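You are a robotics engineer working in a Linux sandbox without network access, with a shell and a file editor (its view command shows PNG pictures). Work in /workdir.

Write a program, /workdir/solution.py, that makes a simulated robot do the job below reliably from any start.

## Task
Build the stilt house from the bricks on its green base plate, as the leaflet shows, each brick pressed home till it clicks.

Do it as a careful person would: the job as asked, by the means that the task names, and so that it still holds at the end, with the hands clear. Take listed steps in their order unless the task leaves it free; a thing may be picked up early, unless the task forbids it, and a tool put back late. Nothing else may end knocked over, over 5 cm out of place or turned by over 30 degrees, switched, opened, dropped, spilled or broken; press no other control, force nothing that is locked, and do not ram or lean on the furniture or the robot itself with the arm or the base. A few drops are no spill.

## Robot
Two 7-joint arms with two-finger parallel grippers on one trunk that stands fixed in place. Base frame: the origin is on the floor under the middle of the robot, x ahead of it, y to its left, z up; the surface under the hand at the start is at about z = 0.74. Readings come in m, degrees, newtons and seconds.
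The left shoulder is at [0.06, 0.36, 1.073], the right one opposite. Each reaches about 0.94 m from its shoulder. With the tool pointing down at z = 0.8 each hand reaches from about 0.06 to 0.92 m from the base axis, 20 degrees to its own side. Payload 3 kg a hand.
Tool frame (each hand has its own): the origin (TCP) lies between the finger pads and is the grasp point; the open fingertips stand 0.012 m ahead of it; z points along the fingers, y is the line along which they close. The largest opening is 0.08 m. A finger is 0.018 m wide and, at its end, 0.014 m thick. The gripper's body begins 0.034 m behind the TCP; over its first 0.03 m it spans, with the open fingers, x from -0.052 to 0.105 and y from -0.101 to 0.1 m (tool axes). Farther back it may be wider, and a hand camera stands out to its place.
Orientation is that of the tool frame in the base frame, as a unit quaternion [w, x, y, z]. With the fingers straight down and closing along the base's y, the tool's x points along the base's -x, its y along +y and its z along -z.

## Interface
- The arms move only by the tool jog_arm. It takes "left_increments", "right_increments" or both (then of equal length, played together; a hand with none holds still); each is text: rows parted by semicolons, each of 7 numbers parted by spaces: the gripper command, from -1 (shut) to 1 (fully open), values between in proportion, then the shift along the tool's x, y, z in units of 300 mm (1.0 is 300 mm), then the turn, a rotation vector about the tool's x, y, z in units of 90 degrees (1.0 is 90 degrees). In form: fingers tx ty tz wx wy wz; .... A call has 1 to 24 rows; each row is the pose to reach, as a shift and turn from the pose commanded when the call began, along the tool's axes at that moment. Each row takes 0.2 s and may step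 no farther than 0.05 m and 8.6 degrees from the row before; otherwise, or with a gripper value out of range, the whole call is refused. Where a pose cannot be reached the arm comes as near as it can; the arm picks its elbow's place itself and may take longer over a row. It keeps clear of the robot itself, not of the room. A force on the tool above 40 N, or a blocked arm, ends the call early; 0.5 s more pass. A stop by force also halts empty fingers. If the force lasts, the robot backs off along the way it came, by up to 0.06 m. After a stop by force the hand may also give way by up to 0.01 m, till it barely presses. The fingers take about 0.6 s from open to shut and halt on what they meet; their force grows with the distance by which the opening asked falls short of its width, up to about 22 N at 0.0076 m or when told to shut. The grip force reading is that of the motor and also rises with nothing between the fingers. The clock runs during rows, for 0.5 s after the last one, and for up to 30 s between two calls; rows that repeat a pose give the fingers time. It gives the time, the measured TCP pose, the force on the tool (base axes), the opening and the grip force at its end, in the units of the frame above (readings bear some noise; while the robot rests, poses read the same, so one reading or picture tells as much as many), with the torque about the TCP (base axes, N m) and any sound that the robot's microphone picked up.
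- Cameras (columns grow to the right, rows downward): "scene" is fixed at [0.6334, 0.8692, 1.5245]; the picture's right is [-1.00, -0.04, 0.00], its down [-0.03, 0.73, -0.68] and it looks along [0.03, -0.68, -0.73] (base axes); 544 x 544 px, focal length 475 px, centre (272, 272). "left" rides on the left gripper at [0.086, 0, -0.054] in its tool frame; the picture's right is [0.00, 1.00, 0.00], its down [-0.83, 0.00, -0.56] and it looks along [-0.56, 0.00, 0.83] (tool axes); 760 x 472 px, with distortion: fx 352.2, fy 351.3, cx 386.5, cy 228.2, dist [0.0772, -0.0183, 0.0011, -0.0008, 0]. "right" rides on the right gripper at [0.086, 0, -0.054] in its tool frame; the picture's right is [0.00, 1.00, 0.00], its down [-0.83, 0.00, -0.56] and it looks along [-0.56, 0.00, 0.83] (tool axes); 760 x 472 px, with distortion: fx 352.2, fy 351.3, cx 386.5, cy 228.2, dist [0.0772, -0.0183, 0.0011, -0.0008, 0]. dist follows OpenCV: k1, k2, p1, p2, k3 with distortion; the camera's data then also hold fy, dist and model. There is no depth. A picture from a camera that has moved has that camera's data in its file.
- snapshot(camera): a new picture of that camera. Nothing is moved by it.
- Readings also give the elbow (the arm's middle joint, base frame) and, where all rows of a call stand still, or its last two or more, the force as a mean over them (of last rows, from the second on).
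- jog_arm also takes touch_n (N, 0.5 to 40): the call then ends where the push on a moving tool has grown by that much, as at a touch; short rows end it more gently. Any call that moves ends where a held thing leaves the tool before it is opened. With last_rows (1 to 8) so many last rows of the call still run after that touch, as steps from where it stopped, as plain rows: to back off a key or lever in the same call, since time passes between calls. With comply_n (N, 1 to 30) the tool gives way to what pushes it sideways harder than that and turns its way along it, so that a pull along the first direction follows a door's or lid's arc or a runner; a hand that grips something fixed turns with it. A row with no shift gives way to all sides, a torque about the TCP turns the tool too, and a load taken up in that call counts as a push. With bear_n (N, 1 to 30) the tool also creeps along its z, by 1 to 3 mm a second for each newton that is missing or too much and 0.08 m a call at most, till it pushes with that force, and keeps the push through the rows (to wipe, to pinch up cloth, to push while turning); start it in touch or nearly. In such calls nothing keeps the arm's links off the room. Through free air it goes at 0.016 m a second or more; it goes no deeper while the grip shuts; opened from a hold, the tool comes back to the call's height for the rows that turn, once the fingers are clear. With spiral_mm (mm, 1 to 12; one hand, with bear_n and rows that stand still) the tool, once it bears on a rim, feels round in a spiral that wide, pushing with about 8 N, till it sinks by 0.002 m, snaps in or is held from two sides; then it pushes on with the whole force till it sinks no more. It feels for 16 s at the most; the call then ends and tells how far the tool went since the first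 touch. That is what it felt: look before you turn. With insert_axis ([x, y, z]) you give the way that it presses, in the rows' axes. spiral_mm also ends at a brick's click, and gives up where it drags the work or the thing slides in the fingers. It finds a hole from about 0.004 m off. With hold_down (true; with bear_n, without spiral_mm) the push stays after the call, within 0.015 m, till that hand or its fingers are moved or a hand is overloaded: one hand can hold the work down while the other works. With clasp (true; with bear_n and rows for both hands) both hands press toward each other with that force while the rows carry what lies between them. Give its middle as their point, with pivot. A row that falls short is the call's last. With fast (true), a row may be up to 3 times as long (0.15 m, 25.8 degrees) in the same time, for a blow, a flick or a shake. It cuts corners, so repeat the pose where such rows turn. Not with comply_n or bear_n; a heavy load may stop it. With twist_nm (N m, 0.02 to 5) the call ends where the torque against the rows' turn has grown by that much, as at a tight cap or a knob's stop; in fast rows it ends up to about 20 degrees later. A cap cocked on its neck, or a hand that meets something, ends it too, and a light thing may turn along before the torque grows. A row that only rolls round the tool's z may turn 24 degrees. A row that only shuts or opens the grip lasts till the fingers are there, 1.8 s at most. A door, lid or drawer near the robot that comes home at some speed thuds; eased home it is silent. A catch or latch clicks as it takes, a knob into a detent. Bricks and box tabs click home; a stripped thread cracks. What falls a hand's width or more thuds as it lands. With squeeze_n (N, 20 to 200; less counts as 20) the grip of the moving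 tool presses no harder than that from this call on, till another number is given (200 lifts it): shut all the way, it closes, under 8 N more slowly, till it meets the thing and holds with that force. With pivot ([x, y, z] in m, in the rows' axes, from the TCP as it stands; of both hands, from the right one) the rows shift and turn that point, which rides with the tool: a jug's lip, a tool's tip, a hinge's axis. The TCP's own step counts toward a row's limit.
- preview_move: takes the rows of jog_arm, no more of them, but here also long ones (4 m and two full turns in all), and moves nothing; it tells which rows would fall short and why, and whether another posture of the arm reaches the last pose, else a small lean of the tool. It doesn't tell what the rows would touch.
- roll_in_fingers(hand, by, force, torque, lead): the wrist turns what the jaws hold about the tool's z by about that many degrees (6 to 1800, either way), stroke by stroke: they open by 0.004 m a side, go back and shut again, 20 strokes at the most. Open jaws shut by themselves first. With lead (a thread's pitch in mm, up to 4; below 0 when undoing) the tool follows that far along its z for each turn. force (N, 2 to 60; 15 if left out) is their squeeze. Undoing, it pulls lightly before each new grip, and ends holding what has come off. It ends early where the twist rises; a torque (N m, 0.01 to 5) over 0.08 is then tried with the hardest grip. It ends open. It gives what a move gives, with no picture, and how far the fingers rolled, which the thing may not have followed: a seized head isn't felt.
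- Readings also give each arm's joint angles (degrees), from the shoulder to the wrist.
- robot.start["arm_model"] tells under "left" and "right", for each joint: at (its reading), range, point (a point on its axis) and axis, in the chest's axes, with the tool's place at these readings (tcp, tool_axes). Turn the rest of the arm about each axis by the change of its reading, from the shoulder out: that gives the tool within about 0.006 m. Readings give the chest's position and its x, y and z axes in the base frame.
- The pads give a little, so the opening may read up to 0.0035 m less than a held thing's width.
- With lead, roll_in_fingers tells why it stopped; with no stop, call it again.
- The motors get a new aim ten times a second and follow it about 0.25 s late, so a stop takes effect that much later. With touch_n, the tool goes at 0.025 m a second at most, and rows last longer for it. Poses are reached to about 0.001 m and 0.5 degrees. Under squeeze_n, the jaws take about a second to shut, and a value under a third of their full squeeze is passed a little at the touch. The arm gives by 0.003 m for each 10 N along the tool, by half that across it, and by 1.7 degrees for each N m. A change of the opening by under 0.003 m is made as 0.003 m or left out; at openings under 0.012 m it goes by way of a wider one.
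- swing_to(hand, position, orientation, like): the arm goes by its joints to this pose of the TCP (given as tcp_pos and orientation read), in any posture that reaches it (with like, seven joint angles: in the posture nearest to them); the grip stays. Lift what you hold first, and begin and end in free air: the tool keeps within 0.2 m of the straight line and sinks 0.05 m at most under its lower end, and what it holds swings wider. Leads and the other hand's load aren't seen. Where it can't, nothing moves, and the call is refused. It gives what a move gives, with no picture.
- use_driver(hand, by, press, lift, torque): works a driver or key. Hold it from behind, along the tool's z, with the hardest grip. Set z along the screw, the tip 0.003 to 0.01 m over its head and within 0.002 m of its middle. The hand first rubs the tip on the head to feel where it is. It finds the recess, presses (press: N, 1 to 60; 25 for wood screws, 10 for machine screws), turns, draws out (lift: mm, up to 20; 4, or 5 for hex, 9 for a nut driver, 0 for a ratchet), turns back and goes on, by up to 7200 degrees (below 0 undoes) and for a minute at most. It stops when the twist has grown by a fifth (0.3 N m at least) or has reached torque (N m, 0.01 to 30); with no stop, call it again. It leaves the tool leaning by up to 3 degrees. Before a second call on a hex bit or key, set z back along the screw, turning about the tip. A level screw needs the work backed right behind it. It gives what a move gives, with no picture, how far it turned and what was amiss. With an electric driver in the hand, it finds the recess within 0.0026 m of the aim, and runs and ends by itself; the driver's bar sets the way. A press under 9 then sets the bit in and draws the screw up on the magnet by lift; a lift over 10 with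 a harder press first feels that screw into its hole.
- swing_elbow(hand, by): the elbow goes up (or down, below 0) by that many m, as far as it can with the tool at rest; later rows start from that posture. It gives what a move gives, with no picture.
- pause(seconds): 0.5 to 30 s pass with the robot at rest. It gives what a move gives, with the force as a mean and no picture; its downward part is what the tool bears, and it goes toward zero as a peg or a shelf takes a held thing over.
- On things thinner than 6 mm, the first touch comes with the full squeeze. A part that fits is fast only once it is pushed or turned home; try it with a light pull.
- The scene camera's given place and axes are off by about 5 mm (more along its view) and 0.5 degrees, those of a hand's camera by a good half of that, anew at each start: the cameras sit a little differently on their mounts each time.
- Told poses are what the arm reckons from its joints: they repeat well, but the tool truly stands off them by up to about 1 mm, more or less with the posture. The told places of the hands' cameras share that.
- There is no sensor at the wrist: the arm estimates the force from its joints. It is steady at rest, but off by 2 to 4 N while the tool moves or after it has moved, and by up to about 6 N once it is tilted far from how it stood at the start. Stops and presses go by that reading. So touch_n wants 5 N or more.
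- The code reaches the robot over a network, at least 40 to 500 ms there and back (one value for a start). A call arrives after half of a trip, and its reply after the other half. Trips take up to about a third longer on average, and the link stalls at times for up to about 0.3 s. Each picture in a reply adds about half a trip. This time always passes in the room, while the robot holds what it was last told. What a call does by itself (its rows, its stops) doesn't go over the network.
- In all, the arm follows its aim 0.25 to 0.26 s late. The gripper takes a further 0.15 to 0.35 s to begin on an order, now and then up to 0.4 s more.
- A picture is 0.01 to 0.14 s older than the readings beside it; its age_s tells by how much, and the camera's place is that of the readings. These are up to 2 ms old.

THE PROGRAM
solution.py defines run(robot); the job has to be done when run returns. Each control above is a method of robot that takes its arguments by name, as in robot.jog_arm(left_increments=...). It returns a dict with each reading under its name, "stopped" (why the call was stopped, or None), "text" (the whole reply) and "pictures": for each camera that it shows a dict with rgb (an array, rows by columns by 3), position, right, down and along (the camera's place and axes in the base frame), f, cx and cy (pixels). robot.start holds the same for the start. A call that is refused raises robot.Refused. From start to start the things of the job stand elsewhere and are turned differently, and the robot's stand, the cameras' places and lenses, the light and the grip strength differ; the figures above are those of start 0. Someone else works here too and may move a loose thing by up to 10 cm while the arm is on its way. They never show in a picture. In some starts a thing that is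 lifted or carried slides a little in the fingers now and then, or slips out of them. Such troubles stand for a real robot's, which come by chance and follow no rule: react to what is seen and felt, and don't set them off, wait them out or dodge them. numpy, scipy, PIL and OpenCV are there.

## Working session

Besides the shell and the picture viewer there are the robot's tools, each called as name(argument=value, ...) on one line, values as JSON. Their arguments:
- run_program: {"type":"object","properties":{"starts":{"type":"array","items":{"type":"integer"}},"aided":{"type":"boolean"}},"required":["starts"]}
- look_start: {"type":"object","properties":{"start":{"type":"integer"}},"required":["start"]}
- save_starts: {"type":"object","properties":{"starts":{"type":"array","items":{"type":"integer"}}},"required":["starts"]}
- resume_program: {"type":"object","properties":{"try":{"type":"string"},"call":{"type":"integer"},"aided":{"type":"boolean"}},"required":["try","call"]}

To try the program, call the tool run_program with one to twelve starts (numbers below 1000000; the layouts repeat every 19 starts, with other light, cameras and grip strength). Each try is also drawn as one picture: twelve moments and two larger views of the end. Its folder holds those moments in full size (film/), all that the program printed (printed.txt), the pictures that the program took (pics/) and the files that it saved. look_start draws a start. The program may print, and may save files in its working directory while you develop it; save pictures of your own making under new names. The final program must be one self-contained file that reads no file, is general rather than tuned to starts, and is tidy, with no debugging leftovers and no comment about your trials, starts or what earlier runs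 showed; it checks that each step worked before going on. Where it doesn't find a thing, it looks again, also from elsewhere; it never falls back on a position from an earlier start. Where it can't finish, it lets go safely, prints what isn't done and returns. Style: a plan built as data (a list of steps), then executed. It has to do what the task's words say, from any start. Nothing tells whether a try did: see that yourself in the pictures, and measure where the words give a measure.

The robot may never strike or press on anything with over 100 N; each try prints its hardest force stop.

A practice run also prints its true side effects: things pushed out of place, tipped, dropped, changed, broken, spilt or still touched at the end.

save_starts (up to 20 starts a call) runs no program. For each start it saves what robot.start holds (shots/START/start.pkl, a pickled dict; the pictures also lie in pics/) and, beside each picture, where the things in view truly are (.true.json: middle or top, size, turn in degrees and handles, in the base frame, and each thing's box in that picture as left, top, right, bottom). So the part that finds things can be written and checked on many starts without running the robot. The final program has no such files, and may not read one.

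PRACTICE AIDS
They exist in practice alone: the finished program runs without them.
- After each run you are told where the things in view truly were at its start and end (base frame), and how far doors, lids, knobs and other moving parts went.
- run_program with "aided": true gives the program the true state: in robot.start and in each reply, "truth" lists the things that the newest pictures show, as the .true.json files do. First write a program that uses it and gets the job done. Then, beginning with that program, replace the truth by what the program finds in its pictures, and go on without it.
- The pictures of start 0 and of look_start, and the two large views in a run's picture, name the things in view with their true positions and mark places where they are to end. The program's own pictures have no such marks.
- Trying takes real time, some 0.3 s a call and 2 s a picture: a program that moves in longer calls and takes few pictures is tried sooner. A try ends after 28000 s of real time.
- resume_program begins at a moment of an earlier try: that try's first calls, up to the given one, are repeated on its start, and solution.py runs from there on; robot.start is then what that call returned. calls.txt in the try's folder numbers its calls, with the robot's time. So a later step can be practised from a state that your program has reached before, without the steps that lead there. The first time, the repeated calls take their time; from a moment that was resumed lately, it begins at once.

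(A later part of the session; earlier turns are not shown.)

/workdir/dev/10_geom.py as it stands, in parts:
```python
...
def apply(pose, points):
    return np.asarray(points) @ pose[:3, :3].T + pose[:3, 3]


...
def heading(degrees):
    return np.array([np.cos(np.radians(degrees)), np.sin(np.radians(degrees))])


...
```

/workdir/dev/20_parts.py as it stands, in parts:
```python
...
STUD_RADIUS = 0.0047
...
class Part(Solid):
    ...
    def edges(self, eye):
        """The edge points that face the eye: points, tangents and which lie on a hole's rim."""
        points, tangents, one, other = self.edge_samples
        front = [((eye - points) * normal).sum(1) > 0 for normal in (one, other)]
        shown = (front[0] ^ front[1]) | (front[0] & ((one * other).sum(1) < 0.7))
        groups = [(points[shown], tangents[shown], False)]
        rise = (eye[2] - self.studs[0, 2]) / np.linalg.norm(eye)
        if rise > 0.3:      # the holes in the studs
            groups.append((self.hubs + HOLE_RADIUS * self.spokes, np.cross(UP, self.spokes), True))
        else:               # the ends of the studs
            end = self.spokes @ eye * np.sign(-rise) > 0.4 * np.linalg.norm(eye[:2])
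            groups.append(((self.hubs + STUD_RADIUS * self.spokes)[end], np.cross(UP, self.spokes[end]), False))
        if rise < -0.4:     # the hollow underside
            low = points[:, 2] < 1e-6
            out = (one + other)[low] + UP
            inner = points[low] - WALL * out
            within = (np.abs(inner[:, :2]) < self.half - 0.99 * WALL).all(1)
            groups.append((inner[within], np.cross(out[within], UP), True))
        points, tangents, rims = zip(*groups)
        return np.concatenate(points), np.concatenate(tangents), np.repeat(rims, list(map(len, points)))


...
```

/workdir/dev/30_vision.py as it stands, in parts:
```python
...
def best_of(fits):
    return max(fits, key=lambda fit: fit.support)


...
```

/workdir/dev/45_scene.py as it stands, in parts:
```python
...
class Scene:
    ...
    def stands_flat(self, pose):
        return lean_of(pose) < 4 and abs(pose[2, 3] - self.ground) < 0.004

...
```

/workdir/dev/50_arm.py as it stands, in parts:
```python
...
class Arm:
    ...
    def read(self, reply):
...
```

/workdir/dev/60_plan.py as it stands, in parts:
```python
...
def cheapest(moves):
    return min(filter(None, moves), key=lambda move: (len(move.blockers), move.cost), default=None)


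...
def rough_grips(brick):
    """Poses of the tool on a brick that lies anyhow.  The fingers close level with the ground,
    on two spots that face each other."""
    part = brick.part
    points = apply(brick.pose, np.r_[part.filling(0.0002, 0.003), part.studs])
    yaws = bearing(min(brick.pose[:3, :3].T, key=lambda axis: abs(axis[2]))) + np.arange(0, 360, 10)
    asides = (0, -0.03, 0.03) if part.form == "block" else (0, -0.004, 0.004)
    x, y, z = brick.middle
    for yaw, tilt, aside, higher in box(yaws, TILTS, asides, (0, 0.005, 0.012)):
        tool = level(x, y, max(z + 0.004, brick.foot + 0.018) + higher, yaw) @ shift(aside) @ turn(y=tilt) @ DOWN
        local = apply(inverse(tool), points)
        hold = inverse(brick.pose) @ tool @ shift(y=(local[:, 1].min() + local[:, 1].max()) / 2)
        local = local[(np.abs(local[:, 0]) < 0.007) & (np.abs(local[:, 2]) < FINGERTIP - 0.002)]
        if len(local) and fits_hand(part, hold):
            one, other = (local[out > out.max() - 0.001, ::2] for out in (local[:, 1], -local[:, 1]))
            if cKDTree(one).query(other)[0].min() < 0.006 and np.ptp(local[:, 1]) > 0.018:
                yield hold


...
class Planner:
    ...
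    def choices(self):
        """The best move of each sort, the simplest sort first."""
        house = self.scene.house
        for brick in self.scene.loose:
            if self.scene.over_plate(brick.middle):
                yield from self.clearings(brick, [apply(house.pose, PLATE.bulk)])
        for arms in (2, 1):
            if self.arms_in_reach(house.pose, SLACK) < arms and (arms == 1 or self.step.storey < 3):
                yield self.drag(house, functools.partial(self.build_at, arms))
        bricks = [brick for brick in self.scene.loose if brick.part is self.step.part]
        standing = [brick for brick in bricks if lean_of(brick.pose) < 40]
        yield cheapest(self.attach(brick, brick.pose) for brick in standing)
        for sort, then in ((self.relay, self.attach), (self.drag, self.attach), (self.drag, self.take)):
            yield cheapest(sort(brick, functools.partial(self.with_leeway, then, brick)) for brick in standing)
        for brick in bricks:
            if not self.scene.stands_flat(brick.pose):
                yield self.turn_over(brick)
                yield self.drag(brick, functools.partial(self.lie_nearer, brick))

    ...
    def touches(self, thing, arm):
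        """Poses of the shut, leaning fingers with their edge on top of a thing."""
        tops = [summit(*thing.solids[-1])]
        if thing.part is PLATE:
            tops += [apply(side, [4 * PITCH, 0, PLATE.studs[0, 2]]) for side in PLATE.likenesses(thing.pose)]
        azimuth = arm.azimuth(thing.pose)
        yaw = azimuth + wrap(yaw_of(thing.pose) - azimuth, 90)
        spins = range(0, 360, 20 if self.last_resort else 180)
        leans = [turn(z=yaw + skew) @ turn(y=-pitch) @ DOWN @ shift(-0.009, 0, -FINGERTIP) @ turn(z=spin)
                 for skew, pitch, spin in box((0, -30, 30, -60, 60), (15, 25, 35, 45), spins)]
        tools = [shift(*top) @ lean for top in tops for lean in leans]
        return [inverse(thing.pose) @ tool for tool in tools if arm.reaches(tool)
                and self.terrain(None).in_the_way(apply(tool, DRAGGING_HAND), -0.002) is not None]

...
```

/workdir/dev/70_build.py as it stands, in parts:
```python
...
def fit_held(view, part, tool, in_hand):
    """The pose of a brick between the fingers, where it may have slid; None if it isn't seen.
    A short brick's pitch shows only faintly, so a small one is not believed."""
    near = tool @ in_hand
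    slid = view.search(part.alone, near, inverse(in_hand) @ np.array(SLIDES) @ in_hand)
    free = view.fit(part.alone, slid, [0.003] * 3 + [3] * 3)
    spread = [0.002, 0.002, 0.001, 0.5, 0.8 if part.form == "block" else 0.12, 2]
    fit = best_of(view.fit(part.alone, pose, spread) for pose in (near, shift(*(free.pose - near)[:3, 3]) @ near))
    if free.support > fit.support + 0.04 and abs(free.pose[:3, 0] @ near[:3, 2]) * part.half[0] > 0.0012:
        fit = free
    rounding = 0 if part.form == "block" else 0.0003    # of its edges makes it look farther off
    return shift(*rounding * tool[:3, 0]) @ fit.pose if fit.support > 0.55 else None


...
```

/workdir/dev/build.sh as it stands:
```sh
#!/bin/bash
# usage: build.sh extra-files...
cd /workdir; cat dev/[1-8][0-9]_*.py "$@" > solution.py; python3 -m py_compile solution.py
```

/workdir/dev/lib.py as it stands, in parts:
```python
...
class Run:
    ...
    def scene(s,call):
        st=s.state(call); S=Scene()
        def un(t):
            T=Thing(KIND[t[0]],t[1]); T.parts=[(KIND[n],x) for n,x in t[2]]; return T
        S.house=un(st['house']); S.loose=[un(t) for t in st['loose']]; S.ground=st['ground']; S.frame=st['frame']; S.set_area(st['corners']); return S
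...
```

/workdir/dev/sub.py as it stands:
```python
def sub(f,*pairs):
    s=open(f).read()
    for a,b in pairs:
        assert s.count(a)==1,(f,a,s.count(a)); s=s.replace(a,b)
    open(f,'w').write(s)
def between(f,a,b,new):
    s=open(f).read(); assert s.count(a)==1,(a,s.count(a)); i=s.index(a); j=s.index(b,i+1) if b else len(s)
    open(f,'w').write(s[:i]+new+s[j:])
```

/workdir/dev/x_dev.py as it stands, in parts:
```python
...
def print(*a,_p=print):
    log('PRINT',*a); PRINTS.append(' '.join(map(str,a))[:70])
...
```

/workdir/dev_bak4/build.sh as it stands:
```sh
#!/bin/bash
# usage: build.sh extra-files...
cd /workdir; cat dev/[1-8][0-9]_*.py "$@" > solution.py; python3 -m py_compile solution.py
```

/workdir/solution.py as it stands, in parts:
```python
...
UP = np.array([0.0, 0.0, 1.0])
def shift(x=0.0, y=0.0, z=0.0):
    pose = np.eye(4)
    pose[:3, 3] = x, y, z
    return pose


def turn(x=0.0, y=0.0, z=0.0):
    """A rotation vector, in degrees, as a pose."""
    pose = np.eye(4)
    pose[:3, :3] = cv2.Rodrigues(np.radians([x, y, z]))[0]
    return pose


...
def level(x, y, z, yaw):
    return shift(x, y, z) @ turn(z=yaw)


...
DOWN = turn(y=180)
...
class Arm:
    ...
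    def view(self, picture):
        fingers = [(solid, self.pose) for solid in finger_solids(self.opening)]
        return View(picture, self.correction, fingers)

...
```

```bash
cd /workdir && python3 - <<'E'
exec(open('dev/sub.py').read())
sub('dev/60_plan.py',('''        """Poses of the shut, leaning fingers with their edge on top of a thing."""
''','''        """Poses of the shut, leaning fingers with their edge on top of a thing.  The edge stands
        on a row of studs where it can, for between two rows it slips."""
'''),('''        spins = range(0, 360, 20 if''','''        if self.scene.stands_flat(thing.pose) and not self.last_resort:
            for top in tops:
                rows = (apply(thing.pose, thing.part.studs) - top)[:, :2] @ heading(yaw)
                top[:2] += rows[rows > -0.002].min() * heading(yaw)
        spins = range(0, 360, 20 if'''))
E
dev/build.sh; grep -n "def stands_flat" -A4 dev/45_scene.py; (OMP_NUM_THREADS=1 V=1 python3 tmp/t9.py 0 1 2 3 4 5 6 7 8 9 > tmp/o1 2>&1 & OMP_NUM_THREADS=1 V=1 python3 tmp/t9.py 10 11 12 13 14 15 16 17 18 > tmp/o2 2>&1; wait); cat tmp/o1 tmp/o2
```

```text
56:    def stands_flat(self, pose):
57-        return lean_of(pose) < 4 and abs(pose[2, 3] - self.ground) < 0.004
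58-
59-    def doubt(self, pose):
60-        """How far a thing may be from where it was seen, without having moved."""
0 7s/2 LL[rr br22]L[rr br24]LLLLL[rr re2]L[rr re12]LLLLLL[dl re2][rr re2]LL
1 6s/2 [dl gr8]LRR[rl br22]LR[rl wh8][rl re5][dl or8]LR[rr br5][rl wh47][dl ye12]LRRRLLRLLR
2 6s/2 [dl gr6]RR[dr gr2]L[rl br23]LR[rl re6][rl wh14][rl re50][dl wh12][dl or9]LR[dl ye16]LRRLLLRRLL
3 12s/3 [dl gr2]LL[rr br25]LR[rr or35]L[dl or2][dl or1]L[rl ye44]L[dl ye2]L[rr re1]L[rr re11]LLLLLLRL
4 8s/2 LL[rr br22]L[rr br24]LL[rr or20]LL[rr ye1]L[rr re1]L[rr re11]LLLLLL[rr re4]LL
5 7s/2 LL[rr br22]L[rr br24]LLLLL[rr re2]L[rr re8]LLLLLL[rr re2]LL
6 6s/3 [dl gr7]LRR[rl br24]LR[rl re13][dl wh10][dl or8]LR[dl ye7]LRRL[dl wh1]LLRLLL
7 5s/1 LL[rr br25]L[rr br22]LLLLLL[rl re1]LLLLLL[rl re2]LL
8 8s/2 LL[rr br22]L[rr br24]LL[rr or19]LL[rr ye25]L[rr re1]L[rr re11]LLLLLL[rr re5]LL
9 5s/1 LL[rr br24]L[rr br25]LLLLL[rl re2]L[rl re8]LLLLLL[dl re1]LL
10 12s/3 [dl gr5]R[dr gr4]RL[rl br23]LR[rl wh9][rl re3][dl or8]LR[rl re15][rl re44][rl wh18][dl ye8]LRRLLLRRLR
11 1s/1 L[dl gr9]RRLRLRLR[rr re5]RLLLRLLR
12 1s/1 [dl gr7]LRRLR[rl wh6][dl or6]LR[dl ye18]LRRLLLRLLL
13 8s/2 LL[rr br22]L[rr br24]LLLLLL[rr re1]LLLLLL[rr re2]LL
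14 8s/2 LL[rr br22]L[rr br24]LLLLL[rr re0]L[rr re8]LLLLLL[rr re2]LL
15 8s/2 LL[rr br22]L[rr br24]LL[rr or20]LLL[rr re1]L[rr re8]LLLLLL[rr re4]LL
16 3s/1 [dl gr6]LRLRR[rl wh7][dl or7]LR[rl wh59][dl ye8]LRRLRLRLLL
17 5s/1 LL[rr br25]L[rr br22]LLLLL[rl re2]L[rl re3]LLLLLL[rl re3]LL
18 6s/2 LL[rr br24]L[rr br22]LL[rr or20]LLL[rr re2]L[rr re12]LLLLLL[dr re4]LL
```

```bash
cd /workdir && cat dev/30_vision.py dev/40_find.py dev/45_scene.py
```

```text
# ---------------------------------------------------------------- pictures

Fit = namedtuple("Fit", "pose support")
NEARBY = [shift(*point) for point in lattice((-0.005, 0.005), (-0.005, 0.005), (0, 0), 0.001)]


def best_of(fits):
    return max(fits, key=lambda fit: fit.support)


def sample(image, pixels):
    """Bilinear samples of an image at an array of pixels (rows, columns, 2)."""
    return cv2.remap(image, pixels.astype(np.float32), None, cv2.INTER_LINEAR,
                     borderMode=cv2.BORDER_REPLICATE)


class View:
    """A picture, the pose of its camera, and the solids known to stand in front of it."""

    def __init__(self, picture, correction=np.eye(4), blockers=()):
        self.rgb = np.asarray(picture["rgb"], np.uint8)
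        self.smooth = cv2.GaussianBlur(self.rgb.astype(np.float32), (0, 0), 0.8)
        self.told = shift(*picture["position"])
        axes = np.c_[picture["right"], picture["down"], picture["along"]]
        self.told[:3, :3] = Rotation.from_matrix(axes).as_matrix()
        self.pose = self.told @ correction
        self.focal = np.array([picture["f"], picture.get("fy", picture["f"])])
        self.centre = np.array([picture["cx"], picture["cy"]])
        self.dist = np.array(picture.get("dist", np.zeros(5)), float)
        self.size = np.array(self.rgb.shape[1::-1])
        self.blockers = list(blockers)

    def project(self, points):
        local = (points - self.pose[:3, 3]) @ self.pose[:3, :3]
        x, y = np.moveaxis(local[..., :2] / local[..., 2:].clip(1e-3), -1, 0)
        k1, k2, p1, p2, k3 = self.dist
        r2 = np.minimum(x * x + y * y, 2.5)
        gain = 1 + r2 * (k1 + r2 * (k2 + r2 * k3)) + np.clip(2 * (p1 * y + p2 * x), -0.1, 0.1)
        return np.stack([x * gain + p2 * r2, y * gain + p1 * r2], -1) * self.focal + self.centre

    def rays(self, pixels):
        flat = (np.reshape(pixels, (-1, 1, 2)) - self.centre) / self.focal
        flat = cv2.undistortPoints(flat, np.eye(3), self.dist)[:, 0]
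        return np.c_[flat, np.ones(len(flat))] @ self.pose[:3, :3].T

    def on_plane(self, pixels, z):
        rays, eye = self.rays(pixels), self.pose[:3, 3]
        return eye + rays * ((z - eye[2]) / rays[:, 2:].clip(None, -1e-3))

    def inside(self, pixels, margin=3):
        return ((pixels > margin) & (pixels < self.size - 1 - margin)).all(-1)

    def sees(self, points, solids=()):
        """Which points are in the picture and behind none of the placed solids."""
        seen = self.inside(self.project(points))
        for solid, pose in self.blockers + list(solids):
            if seen.any():
                back = inverse(pose)
                seen[seen] = ~solid.hides(apply(back, self.pose[:3, 3]), apply(back, points[seen]))
        return seen

    def edges(self, parts, pose, others=()):
        """The visible edge points of an assembly, in its own frame."""
        found = []
        for part, place in parts:
            points, tangents, rim = part.edges(apply(inverse(pose @ place), self.pose[:3, 3]))
            found.append((apply(place, points), tangents @ place[:3, :3].T, rim))
        points, tangents, rim = (np.concatenate(column) for column in zip(*found))
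        solids = [(part, pose @ place) for part, place in parts] + list(others)
        seen = self.sees(apply(pose, points), solids)
        return points[seen], tangents[seen], rim[seen]

    def trace(self, edges, pose):
        """Pixels of the edge points, with unit vectors along and across (out of a hole)."""
        pixels = self.project(apply(pose, edges[0]))
        along = self.project(apply(pose, edges[0] + 1e-4 * edges[1])) - pixels
        along /= np.linalg.norm(along, axis=1, keepdims=True) + 1e-12
        return pixels, along, np.c_[-along[:, 1], along[:, 0]]

    def contrast(self, inner, outer, rim):
        """Edge strength from 0 to 1; at a rim it counts only if the hole is the darker side."""
        step = (outer - inner) / np.sqrt((outer + inner).mean(-1, keepdims=True) / 2 + 20)
        size = np.where(rim, step.sum(-1).clip(0) / np.sqrt(2), np.linalg.norm(step, axis=-1))
        return size / (size + 1.0)

    def search(self, parts, pose, offsets, others=()):
        """The best of the given offsets (poses in the assembly's frame) by edge strength."""
        edges = self.edges(parts, pose, others)
        edges = [column[::len(column) // 700 * 4 + 1] for column in edges]
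        if len(edges[0]) < 10:
            return pose
        across = self.trace(edges, pose)[2] * np.clip(0.3 / np.linalg.norm((pose - self.pose)[:3, 3]), 1, 2)
        poses = pose @ np.asarray(offsets)
        pixels = self.project(edges[0] @ poses[:, :3, :3].transpose(0, 2, 1) + poses[:, None, :3, 3])
        strength = self.contrast(sample(self.smooth, pixels - across),
                                 sample(self.smooth, pixels + across), edges[2])
        return poses[(strength * self.inside(pixels)).sum(1).argmax()]

    def match(self, edges, pose, reach):
        """For each edge point, the best picture edge across it: pixel, normal, offset, strength."""
        pixels, along, across = self.trace(edges, pose)
        steps = np.arange(-2 * reach - 3, 2 * reach + 4) / 2
        line = pixels[:, None] + steps[:, None] * across[:, None]
        profile = sum(sample(self.smooth, line + k * along[:, None]) for k in (-1, 0, 1)) / 3
        strength = self.contrast(profile[:, :-4], profile[:, 4:], edges[2][:, None])
        before, middle, after = strength[:, :-2], strength[:, 1:-1], strength[:, 2:]
        steps = steps[3:-3]
        peaks = middle * (middle >= before) * (middle > after)
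        best = np.arange(len(pixels)), (peaks * np.exp(-0.5 * (steps / reach) ** 2)).argmax(1)
        bend = np.minimum((before - 2 * middle + after)[best], -1e-9)
        offset = steps[best[1]] + np.clip(0.25 * (before - after)[best] / bend, -0.5, 0.5)
        return pixels, across, offset, peaks[best]

    def fit(self, parts, pose, spread, others=(), start=None, reaches=(5, 4, 3, 2, 2, 2)):
        """Fits an assembly's pose to the edges.  `spread` is how far it may be from `pose`,
        in metres and degrees about its own axes."""
        spread = np.asarray(spread, float)
        change = np.zeros(6) if start is None else to_vector(inverse(pose) @ start)
        edges = self.edges(parts, pose @ from_vector(change), others)
        if len(edges[0]) < 20:
            return Fit(pose, 0.0)
        nudges = np.diag([1e-5] * 3 + [1e-2] * 3)
        for reach in reaches:
            pixels, across, offset, strength = self.match(edges, pose @ from_vector(change), reach)
            moved = [self.project(apply(pose @ from_vector(change + n), edges[0])) for n in nudges]
            slope = ((np.array(moved) - pixels) * across).sum(2).T / nudges.sum(0)
            weight = 2 * strength ** 2 / (1 + (offset / (0.15 * reach ** 2)) ** 2)
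            normal = slope.T @ (slope * weight[:, None]) + np.diag(spread ** -2)
            change += np.linalg.solve(normal, slope.T @ (weight * offset) - change / spread ** 2)
        pose = pose @ from_vector(change)
        _, _, offset, strength = self.match(edges, pose, 3)
        return Fit(pose, np.mean((np.abs(offset) < 1.2) & (strength > 0.3)))

    def fit_near(self, parts, pose, spread, others=(), valid=lambda fit: True):
        """Like fit, for a pose that may be a few millimetres off."""
        fits = [self.fit(parts, pose, spread, others)]
        if fits[0].support < 0.9:
            fits.append(self.fit(parts, pose, spread, others, self.search(parts, pose, NEARBY, others)))
        return best_of([fit for fit in fits if valid(fit)] + [Fit(pose, 0.0)])


# ---------------------------------------------------------------- finding things by colour

CELL = 0.002
MAP_ORIGIN = np.array([0.2, -0.9])
MAP_SHAPE = (900, 500)
COLOURS = {"red": (-25, 9, 0.25), "brown": (-30, 36, 0.1), "orange": (10, 31, 0.5),
           "yellow": (28, 62, 0.45), "green": (95, 170, 0.35)}     # hues, least saturation
ON_THE_GROUND = [0.01, 0.01, 0.001, 0.2, 0.2, 10]
ANYHOW = [0.01, 0.01, 0.01, 10, 10, 10]
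Patch = namedtuple("Patch", "cells evidence mask")
Sighting = namedtuple("Sighting", "merit part pose")


def cells(points):
    """Column and row of points in a map of the table."""
    return np.round((points[..., :2] - MAP_ORIGIN) / CELL).astype(np.int32)


def map_points(z):
    rows, columns = np.indices(MAP_SHAPE)
    return np.dstack([columns, rows, 0 * rows]) * CELL + np.r_[MAP_ORIGIN, z]


def fill(image, corners, value, margin=0):
    outline = cv2.convexHull(np.round(corners).astype(np.int32))
    cv2.polylines(image, [outline], True, value, max(1, 2 * margin))
    return cv2.fillConvexPoly(image, outline, value)


def disc(radius):
    return cv2.getStructuringElement(cv2.MORPH_ELLIPSE, (2 * radius + 1, 2 * radius + 1))


def upright(part, z):
    step = 3 if part is PLATE else 6 if part.form == "block" else 12
    return [level(0, 0, z, yaw) for yaw in range(0, part.symmetry, step)]


@functools.lru_cache(None)
def tumbled(part):
    """All the ways that a part may lie on a floor at z = 0."""
    leans = [turn(y=lean) @ turn(z=side) for lean in range(0, 181, 15)
             for side in range(0, part.symmetry if lean % 180 else 1, 30)]
    return [resting(part, turn(z=yaw) @ lean) for lean in leans
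            for yaw in range(0, 360, 8 if part.form == "block" else 15)]


def rim_agrees(view, pose, others):
    """Whether the green ends at the rim of a plate at this pose.  Its studs alone also fit
    their neighbours and their shadows."""
    both_sides = PLATE.half[0] + np.array([-0.004, 0.0045])
    for side in PLATE.likenesses(pose):
        z = 0 if apply(inverse(side), view.pose[:3, 3])[0] > PLATE.half[0] else PLATE_HEIGHT
        points = apply(side, box(both_sides, np.arange(-4, 5) * PITCH, [z]))
        seen = view.sees(points, others).reshape(2, -1)
        r, g, b = cv2.split(sample(view.smooth, view.project(points).reshape(2, -1, 2)))
        green, tinge = g > 1.12 * np.maximum(r, b), seen * (g - (r + b) / 2)
        green[0] |= tinge[0] > tinge[1] + 4         # glare leaves only a tinge of it
        wrong = seen & (green != [[True], [False]])
        if (wrong.sum(1) > np.maximum(2, 0.7 * seen.sum(1))).any():
            return False
    return True


class Finder:
    """Lays a picture flat on the ground and matches outlines to its patches of colour."""

    def __init__(self, view, ground, known=(), region=True):
        self.view, self.ground, self.known = view, ground, list(known)
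        rgb = cv2.GaussianBlur(view.smooth, (0, 0), 0.8)
        hue, self.saturation, value = cv2.split(cv2.cvtColor(rgb, cv2.COLOR_RGB2HSV))
        self.hue = wrap(hue)
        self.value = value / np.percentile(value[self.saturation < 0.4], 70)
        self.chroma = self.saturation * self.value
        self.blueness = (rgb[..., 2] - rgb[..., 0]) / (rgb[..., 2] + rgb[..., 0] + 1)
        self.pixels = np.float32(view.project(map_points(ground)))
        self.shown = view.inside(self.pixels) & region & ~self.shadow(view.blockers)
        self.bare = self.shown & ~self.shadow(self.known)

    def flatten(self, mask):
        return sample(np.uint8(mask), self.pixels) > 0

    def silhouette(self, solids, margin=0):
        mask = np.zeros(self.hue.shape, np.uint8)
        for solid, pose in solids:
            fill(mask, self.view.project(apply(pose, solid.extremes)).clip(-1e4, 1e4), 1, margin)
        return mask > 0

    def shadow(self, solids):
        return self.flatten(self.silhouette(solids, margin=3))

    def masks(self, colour):
        if colour == "white":
            return [(self.blueness < limit) & (self.saturation < 0.35)
                    for limit in np.linspace(-0.07, 0.07, 5)]
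        low, high, saturation = COLOURS[colour]
        mask = (self.hue > low) & (self.hue < high) & (self.saturation > saturation)
        if colour == "brown":
            mask = cv2.dilate(np.uint8(mask & (self.value < 0.65) & (self.chroma < 0.4)), disc(1))
        return [mask]

    def colour_fits(self, part, pose):
        """Tells apart the colours whose masks overlap."""
        if part is PLATE:
            return rim_agrees(self.view, pose, self.known)
        inside = self.silhouette([(part, pose)])
        if not inside.any():
            return False
        if part.colour in ("brown", "orange"):
            return (np.percentile(self.chroma[inside], 85) > 0.43) == (part.colour == "orange")
        return part.colour != "yellow" or np.percentile(self.hue[inside], 40) > 29

    def patches(self, part):
        """The patches of a part's colour that may be one: each with a map of where the colour
        is (1), is not (0) or may be hidden (0.5), and with the colour's mask in the picture."""
        alike = self.shadow(self.alike(part))
        unsure = ~self.bare | self.flatten((self.saturation > 0.4) & (part is PLATE))
        for mask in self.masks(part.colour):
            flat = np.uint8(self.flatten(mask) & self.shown & ~alike)
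            flat = cv2.morphologyEx(flat, cv2.MORPH_CLOSE, disc(1))
            _, labels, stats, _ = cv2.connectedComponentsWithStats(
                cv2.morphologyEx(flat, cv2.MORPH_OPEN, disc(3)))
            sizes = stats[1:, cv2.CC_STAT_AREA] * CELL ** 2 / (4 * part.half.prod())
            for label in np.flatnonzero((sizes > 0.25) & (sizes < 8)) + 1:
                patch = cv2.findNonZero(np.uint8(labels == label)).reshape(-1, 2)
                yield Patch(patch, np.maximum(flat, np.float32(0.5) * unsure), mask > 0)

    def alike(self, part):
        return [solid for solid in self.known if solid[0].colour == part.colour]

    def coverage(self, part, pose, mask):
        """1 if the colour fills all that shows of the part and ends at its outline."""
        points = apply(pose, part.bulk)
        columns, rows = self.view.project(points[self.view.sees(points, self.known)]).astype(int).T
        ring = self.silhouette([(part, pose)], 7) & ~self.silhouette([(part, pose)] + self.known, 3)
        return mask[rows, columns].sum() / max(len(rows), 0.4 * len(points)) - mask[ring].sum() / (ring.sum() + 1)

    def middle_of(self, patch):
        return np.r_[patch.cells.mean(0) * CELL + MAP_ORIGIN, self.ground]

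    def outlines(self, part, patch, stances):
        """Each stance, set where its outline matches the patch best, with its score; best first."""
        eye = self.view.pose[:3, 3]
        margin = int(1.5 * part.half[0] / CELL) + 8
        corner = (patch.cells.min(0) - margin).clip(0)
        (left, top), (right, bottom) = corner, patch.cells.max(0) + margin
        evidence = patch.evidence[top:bottom, left:right]
        ray = self.middle_of(patch) - eye
        matches = []
        for stance in stances:
            middle = apply(stance, part.middle)
            scale = (middle[2] - eye[2]) / ray[2]
            pose = shift(*(eye + scale * ray - middle)) @ stance
            rays = apply(pose, part.extremes) - eye
            outline = cells(eye + rays * ray[2] / rays[:, 2:].clip(None, -0.01))
            first, size = outline.min(0) - 3, np.ptp(outline, axis=0)[::-1] + 7
            if (size <= evidence.shape).all():
                inner = fill(np.zeros(size, np.float32), outline - first, 1)
                ring = cv2.dilate(inner, disc(3)) - inner
                pattern = inner / inner.sum() - ring / ring.sum() / 2
                _, score, _, best = cv2.minMaxLoc(cv2.matchTemplate(evidence, pattern, cv2.TM_CCORR))
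                matches.append((score, shift(*(corner + best - first) * CELL * scale) @ pose))
        return sorted(matches, key=lambda match: -match[0])

    def find(self, part, stances, spread, tries=10, support=0.7):
        """Yields sightings of a part in one of the stances, confirmed by its edges."""
        def valid(fit):
            return self.colour_fits(part, fit.pose)

        for patch in self.patches(part):
            matches = self.outlines(part, patch, stances)[:tries]
            fits = [(self.view.fit_near(part.alone, pose, spread, self.known, valid), score)
                    for score, pose in matches if score > max(0.5, matches[0][0] - 0.1)]
            if fits:
                fit, score = max(fits, key=lambda entry: entry[0].support)
                if fit.support > support:
                    yield Sighting(fit.support + score, part, fit.pose)

    def find_fallen(self, part, terrain):
        """Yields sightings of a part that lies anyhow, on the ground or on top of something."""
        def near_floor(pose, tolerance):
            points = apply(pose, part.bulk)
            return points[:, 2].min() > self.ground - tolerance / 2 and terrain.headroom(points) < tolerance

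        for patch in self.patches(part):
            ray = np.linspace(self.view.pose[:3, 3], self.middle_of(patch), 80)
            below = terrain.heights[terrain.under(ray)]
            floors = [z for z in below[ray[:, 2] < below + 0.012][:1] if z > self.ground + 0.015]
            stances = [shift(z=z) @ stance for z in floors + [self.ground] for stance in tumbled(part)]
            poses = (pose for score, pose in self.outlines(part, patch, stances)
                     if score > 0.3 and near_floor(pose, 0.02))
            fits = [self.view.fit(part.alone, pose, ANYHOW, self.known, reaches=(7, 6, 5, 4, 3, 3))
                    for pose in itertools.islice(poses, 200)]
            fits = [self.view.fit(part.alone, fit.pose, ANYHOW, self.known)
                    for fit in sorted(fits, key=lambda fit: -fit.support)[:30]]
            for pose, support in fits:
                merit = support + self.coverage(part, pose, patch.mask) / 2
                if (merit > 1.12 and near_floor(pose, 0.012) and self.colour_fits(part, pose)
                        and not overlap(part, pose, self.known, 0.12)):
                    yield Sighting(merit, part, pose)
# ---------------------------------------------------------------- what is known of the table

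TABLE_HEIGHT = 0.74


def clarity(view, part, pose, others):
    """Over 0 where the view shows a brick well enough to find it, 1 where it must show."""
    ray = view.pose[:3, 3] - apply(pose, part.middle)
    distance = np.linalg.norm(ray)
    seen = view.sees(apply(pose, part.bulk), others).mean()
    least = 0.8 if lean_of(pose) < 4 else 0.35
    return min((ray[2] / distance - 0.5) / 0.1, (0.44 - distance) / 0.08,
               (seen - least) / (0.95 - least), 1)


class Scene:
    """The house, the loose bricks, and the stretch of ground that the kit was laid out on."""

    def __init__(self):
        self.house, self.loose, self.ground = None, [], TABLE_HEIGHT
        self.frame = self.corners = self.region = None
        self.surroundings = np.zeros(MAP_SHAPE, np.float32)

    def start_from(self, plate):
        """Takes the pose of the bare plate as the measure of all else."""
        self.ground = plate[2, 3]
        self.frame = levelled(plate, self.ground)
        self.house = Thing(PLATE, self.frame)
        self.set_area([[-0.45, -0.2], [0.45, 0.1]])

    def set_area(self, corners):
        """Takes a rectangle round the plate as free ground.  Other things stand beyond it:
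        low ones at its ends, the leaning leaflet behind it."""
        self.corners = np.array(corners)
        local = apply(inverse(self.frame), map_points(self.ground))[..., :2]
        beyond = np.maximum(self.corners[0] - local, local - self.corners[1])
        ends = (1.7 * (beyond[..., 0] - 0.052)).clip(0, 0.08)
        behind = (1.7 * (local[..., 1] - self.corners[1, 1] - 0.052)).clip(0)
        self.surroundings = np.float32(np.maximum(ends, behind))
        self.region = (beyond < 0.14).all(-1)

    def set_area_round_kit(self):
        points = np.concatenate([apply(inverse(self.frame) @ brick.pose, brick.part.corners)
                                 for brick in self.loose] + [PLATE.corners])[:, :2]
        self.set_area([points.min(0) - 0.008, points.max(0) + 0.008])

    def places(self):
        """Points all over the free ground."""
        inner = self.corners + np.array([[1], [-1]]) * PITCH
        return apply(self.frame, lattice(*inner.T, (0, 0), 0.014))

    def overhang(self, part, pose):
        local = apply(inverse(self.frame) @ pose, part.corners)[:, :2]
        return max((self.corners[0] - local).max(), (local - self.corners[1]).max(), 0)

    def stands_flat(self, pose):
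        return lean_of(pose) < 4 and abs(pose[2, 3] - self.ground) < 0.004

    def doubt(self, pose):
        """How far a thing may be from where it was seen, without having moved."""
        return 0.0055 if self.stands_flat(pose) else 0.014

    def over_plate(self, point):
        return np.abs(apply(inverse(self.house.pose), point)[:2]).max() < PLATE.half[0] + PITCH

    def find_plate(self, view):
        """The pose of the bare plate, from nothing but this picture."""
        stances = [stance for z in TABLE_HEIGHT + np.arange(-0.015, 0.04, 0.012)
                   for stance in upright(PLATE, z)]
        found = Finder(view, TABLE_HEIGHT).find(PLATE, stances, [0.01] * 3 + [1, 1, 5], support=0.5)
        for sighting in found:
            pose = view.fit(PLATE.alone, sighting.pose, ANYHOW, reaches=(3, 2, 2, 2)).pose
            return PLATE.nearest_likeness(pose, self.house.pose if self.house else turn(z=-90))
        return None

    def fit_house(self, view, near, others):
        def valid(fit):
            built = [(part, fit.pose @ seat) for part, seat in parts[1:]]
            unmoved = fit.support > 0.9 and gap(fit.pose, self.house.pose) < 0.002
            return unmoved or rim_agrees(view, fit.pose, others + built)

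        parts = self.house.parts
        return view.fit_near(parts, levelled(near, self.ground), ON_THE_GROUND, others, valid)

    def follow_house(self, view, held=()):
        """Brings the house's pose up to date; False if the picture doesn't show it."""
        others = solids_of(self.loose) + list(held)
        fit = self.fit_house(view, self.house.pose, others)
        if fit.support < 0.6:
            finder = Finder(view, self.ground, others, self.region)
            for patch in finder.patches(PLATE):
                for _, pose in finder.outlines(PLATE, patch, upright(PLATE, self.ground))[:3]:
                    for near in PLATE.likenesses(PLATE.nearest_likeness(pose, self.house.pose)):
                        other = self.fit_house(view, near, others)
                        if other.support > fit.support + 0.02:
                            fit = other
        if fit.support >= 0.6:
            self.house.pose = fit.pose
        return fit.support >= 0.6

    def track(self, view, brick, others):
        flat = self.stands_flat(brick.pose)
        near = levelled(brick.pose, self.ground) if flat else brick.pose
        fit = view.fit_near(brick.parts, near, ON_THE_GROUND if flat else ANYHOW, others)
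        trust = 0.5 if self.surplus(brick.part) > 0 else 1.0
        return [Sighting(fit.support + trust, brick.part, fit.pose)] if fit.support > 0.68 else []

    def update(self, view, fallen=False):
        """Brings all that the picture shows up to date; returns the loose bricks that it shows."""
        if view.sees(apply(self.house.pose, PLATE.bulk)).mean() > 0.8:
            self.follow_house(view)
        clear = {brick: clarity(view, brick.part, brick.pose, self.all_but(brick))
                 for brick in self.loose}
        unclear = self.house.solids + solids_of(brick for brick in clear if clear[brick] <= 0)
        finder = Finder(view, self.ground, unclear, self.region)
        sightings = [sighting for brick in clear if clear[brick] > 0
                     for sighting in self.track(view, brick, self.all_but(brick))]
        sightings += [sighting for part in BRICKS
                      for sighting in finder.find(part, upright(part, self.ground), ON_THE_GROUND)
                      if clarity(view, part, sighting.pose, unclear) > 0]
        seen = []
        for _, part, pose in sorted(sightings, key=lambda sighting: -sighting.merit):
            if not overlap(part, pose, self.house.solids + solids_of(seen)):
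                seen.append(self.identify(part, pose))
        self.loose = seen + [brick for brick in clear if clear[brick] < 1
                             and not overlap(brick.part, brick.pose, solids_of(seen))]
        for part in dict.fromkeys(self.missing() if fallen else []):
            self.add_fallen(view, part)
        return seen

    def add_fallen(self, view, part):
        known = self.all_but(None)
        sightings = Finder(view, self.ground, known, self.region).find_fallen(part, Terrain(self, 0))
        for _, _, pose in sorted(sightings, key=lambda sighting: -sighting.merit):
            if clarity(view, part, pose, []) > 0 and not overlap(part, pose, known):
                return self.loose.append(Thing(part, pose))

    def identify(self, part, pose):
        for brick in self.loose:
            if brick.part is part and gap(brick.pose, pose) < self.doubt(brick.pose):
                brick.pose = part.nearest_likeness(pose, brick.pose)
                return brick
        return Thing(part, pose)

    def all_but(self, thing):
        return solids_of(other for other in [self.house] + self.loose if other is not thing)

    def surplus(self, part):
        """How many more of a kind are known than the plan takes."""
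        return (sum(known is part for known, _ in self.all_but(None))
                - sum(step.part is part for step in PLAN))

    def missing(self):
        return [part for part in BRICKS for _ in range(-self.surplus(part))]


class Terrain:
    """Maps of how high things stand: the fixed ones, and all with the brick that is on top."""

    def __init__(self, scene, margin, without=None):
        self.bricks = [brick for brick in scene.loose if brick is not without]
        self.ground = min(scene.ground, without.foot) if without else scene.ground
        self.fixed = scene.surroundings + np.float32(self.ground)
        margin = int(np.ceil(margin / CELL))
        if scene.house not in (without, None):
            for part, pose in scene.house.solids:
                points = apply(pose, part.extremes)
                fill(self.fixed, cells(points), points[:, 2].max(), margin)
        self.heights, self.owners = self.fixed.copy(), np.zeros(MAP_SHAPE, np.uint8)
        shapes = [apply(brick.pose, brick.part.extremes) for brick in self.bricks]
        for index, points in sorted(enumerate(shapes), key=lambda entry: entry[1][:, 2].max()):
            fill(self.heights, cells(points), points[:, 2].max(), margin)
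            fill(self.owners, cells(points), index, margin)

    @staticmethod
    def under(points):
        columns, rows = cells(points).clip(0, np.subtract(MAP_SHAPE, 1)[::-1]).T
        return rows, columns

    def headroom(self, points):
        return (points[:, 2] - self.heights[self.under(points)]).min()

    def roomiest(self, places):
        """Some places that lie far from all that stands on the ground, and from each other."""
        room = cv2.distanceTransform(np.uint8(self.heights < self.ground + 0.002), cv2.DIST_L2, 5)
        chosen = []
        for place in places[np.argsort(-room[self.under(places)])]:
            if len(chosen) < 24 and all(np.linalg.norm(place - other) > 0.04 for other in chosen):
                chosen.append(place)
        return chosen

    def in_the_way(self, points, clearance=0.001):
        """The loose bricks that the points run into; None if they run into something fixed."""
        at, low = self.under(points), points[:, 2] - clearance
        if (low < self.fixed[at]).any():
            return None
        return [self.bricks[index] for index in np.unique(self.owners[at][low < self.heights[at]])]
```

```bash
cd /workdir && printf '\n\n' >> dev/40_find.py && dev/build.sh && awk '{ if (length($0)>110) print FILENAME": "FNR": "length($0)}' dev/[1-8]*.py; python3 -m pyflakes solution.py 2>&1 | head; grep -n -B3 '^# ------' solution.py | grep -v '^--$' | grep -v -- '-$' | head -40; python3 - <<'E'
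import ast,re
s=open('/workdir/solution.py').read(); t=ast.parse(s)
names=[n.name for n in ast.walk(t) if isinstance(n,(ast.FunctionDef,ast.ClassDef))]+[x.id for n in t.body if isinstance(n,ast.Assign) for x in n.targets if isinstance(x,ast.Name)]
print([n for n in names if len(re.findall(r'\b'+n+r'\b',s))<2])
print(len(s.split('\n')), re.findall(r'open\(|truth|pickle|start \d|trial',s))
E
```

```text
dev/20_parts.py: 114: 112
dev/40_find.py: 136: 114
dev/60_plan.py: 47: 113
dev/60_plan.py: 117: 111
dev/70_build.py: 23: 114
dev/70_build.py: 296: 113
python3.13: No module named pyflakes
17-from scipy.spatial.transform import Rotation
20:# ---------------------------------------------------------------- poses (4 x 4)
93-    return box(*[np.linspace(a, b, int(np.ceil(abs(b - a) / spacing)) + 1) for a, b in (xs, ys, zs)])
96:# ---------------------------------------------------------------- the kit
268-BRICKS = [STILT, ORANGE, YELLOW, WHITE, RIDGE, SHORT_SLOPE, LONG_SLOPE]
271:# ---------------------------------------------------------------- the plan
299-    """Something didn't go as planned; the robot has to look and plan again."""
302:# ---------------------------------------------------------------- pictures
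440-        return best_of([fit for fit in fits if valid(fit)] + [Fit(pose, 0.0)])
443:# ---------------------------------------------------------------- finding things by colour
642-                    yield Sighting(merit, part, pose)
645:# ---------------------------------------------------------------- what is known of the table
841-        return [self.bricks[index] for index in np.unique(self.owners[at][low < self.heights[at]])]
844:# ---------------------------------------------------------------- the arms
1028-        self.jog([self.pose] * 3)
1031:# ---------------------------------------------------------------- choosing the next move
1345-                        for sequel in sequels if sequel)
1348:# ---------------------------------------------------------------- doing it
['__str__', 'on_plane']
1747 []
```

```bash
cd /workdir && grep -n "\.rays(\|on_plane" dev/*.py tmp/t*.py | head; python3 - <<'E'
exec(open('dev/sub.py').read())
sub('dev/30_vision.py',('''    def rays(self, pixels):
        flat = (np.reshape(pixels, (-1, 1, 2)) - self.centre) / self.focal
        flat = cv2.undistortPoints(flat, np.eye(3), self.dist)[:, 0]
        return np.c_[flat, np.ones(len(flat))] @ self.pose[:3, :3].T

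    def on_plane(self, pixels, z):
        rays, eye = self.rays(pixels), self.pose[:3, 3]
        return eye + rays * ((z - eye[2]) / rays[:, 2:].clip(None, -1e-3))

''',''))
sub('dev/20_parts.py',('''            groups.append(((self.hubs + STUD_RADIUS * self.spokes)[end], np.cross(UP, self.spokes[end]), False))
''','''            hubs, spokes = self.hubs[end], self.spokes[end]
            groups.append((hubs + STUD_RADIUS * spokes, np.cross(UP, spokes), False))
'''))
sub('dev/40_find.py',('''        return mask[rows, columns].sum() / max(len(rows), 0.4 * len(points)) - mask[ring].sum() / (ring.sum() + 1)
''','''        filled = mask[rows, columns].sum() / max(len(rows), 0.4 * len(points))
        return filled - mask[ring].sum() / (ring.sum() + 1)
'''))
sub('dev/60_plan.py',('''        tool = level(x, y, max(z + 0.004, brick.foot + 0.018) + higher, yaw) @ shift(aside) @ turn(y=tilt) @ DOWN
''','''        height = max(z + 0.004, brick.foot + 0.018) + higher
        tool = level(x, y, height, yaw) @ shift(aside) @ turn(y=tilt) @ DOWN
'''),('''            yield cheapest(sort(brick, functools.partial(self.with_leeway, then, brick)) for brick in standing)
''','''            yield cheapest(sort(brick, functools.partial(self.with_leeway, then, brick))
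                           for brick in standing)
'''))
sub('dev/70_build.py',('''    fit = best_of(view.fit(part.alone, pose, spread) for pose in (near, shift(*(free.pose - near)[:3, 3]) @ near))
''','''    shifted = shift(*(free.pose - near)[:3, 3]) @ near
    fit = best_of(view.fit(part.alone, pose, spread) for pose in (near, shifted))
'''))
E
dev/build.sh; md5sum solution.py; cp solution.py solution_clean1.py; tail -20 solution.py
```

```text
dev/30_vision.py:46:    def on_plane(self, pixels, z):
dev/30_vision.py:47:        rays, eye = self.rays(pixels), self.pose[:3, 3]
tmp/t2.py:31:    seen=v.sees(v.pose[:3,3]+v.rays(px)*.3)
tmp/t6.py:5:    r=v.rays(np.array(px)/1.5)[0]@B[:3,:3].T; return (eye+r*(x-eye[0])/r[0])*1000
169f5b766489311433eee79101ca0312  solution.py
                action(arm)
            except Setback as setback:
                print(f"While withdrawing, {setback}.")


def run(robot):
    builder, to_do = Builder(robot), list(PLAN)
    try:
        builder.prepare()
        while to_do and builder.carry_out(to_do[0]):
            to_do.pop(0)
    except Setback as setback:
        print(f"Giving up: {setback}.")
    builder.withdraw()
    for step in to_do:
        print(f"Not done: {step}.")
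    for part in builder.unheard:
        print(f"Not sure: a {part.name} looks home, but wasn't heard to click.")
    if not to_do:
        print("The stilt house is built.")
```

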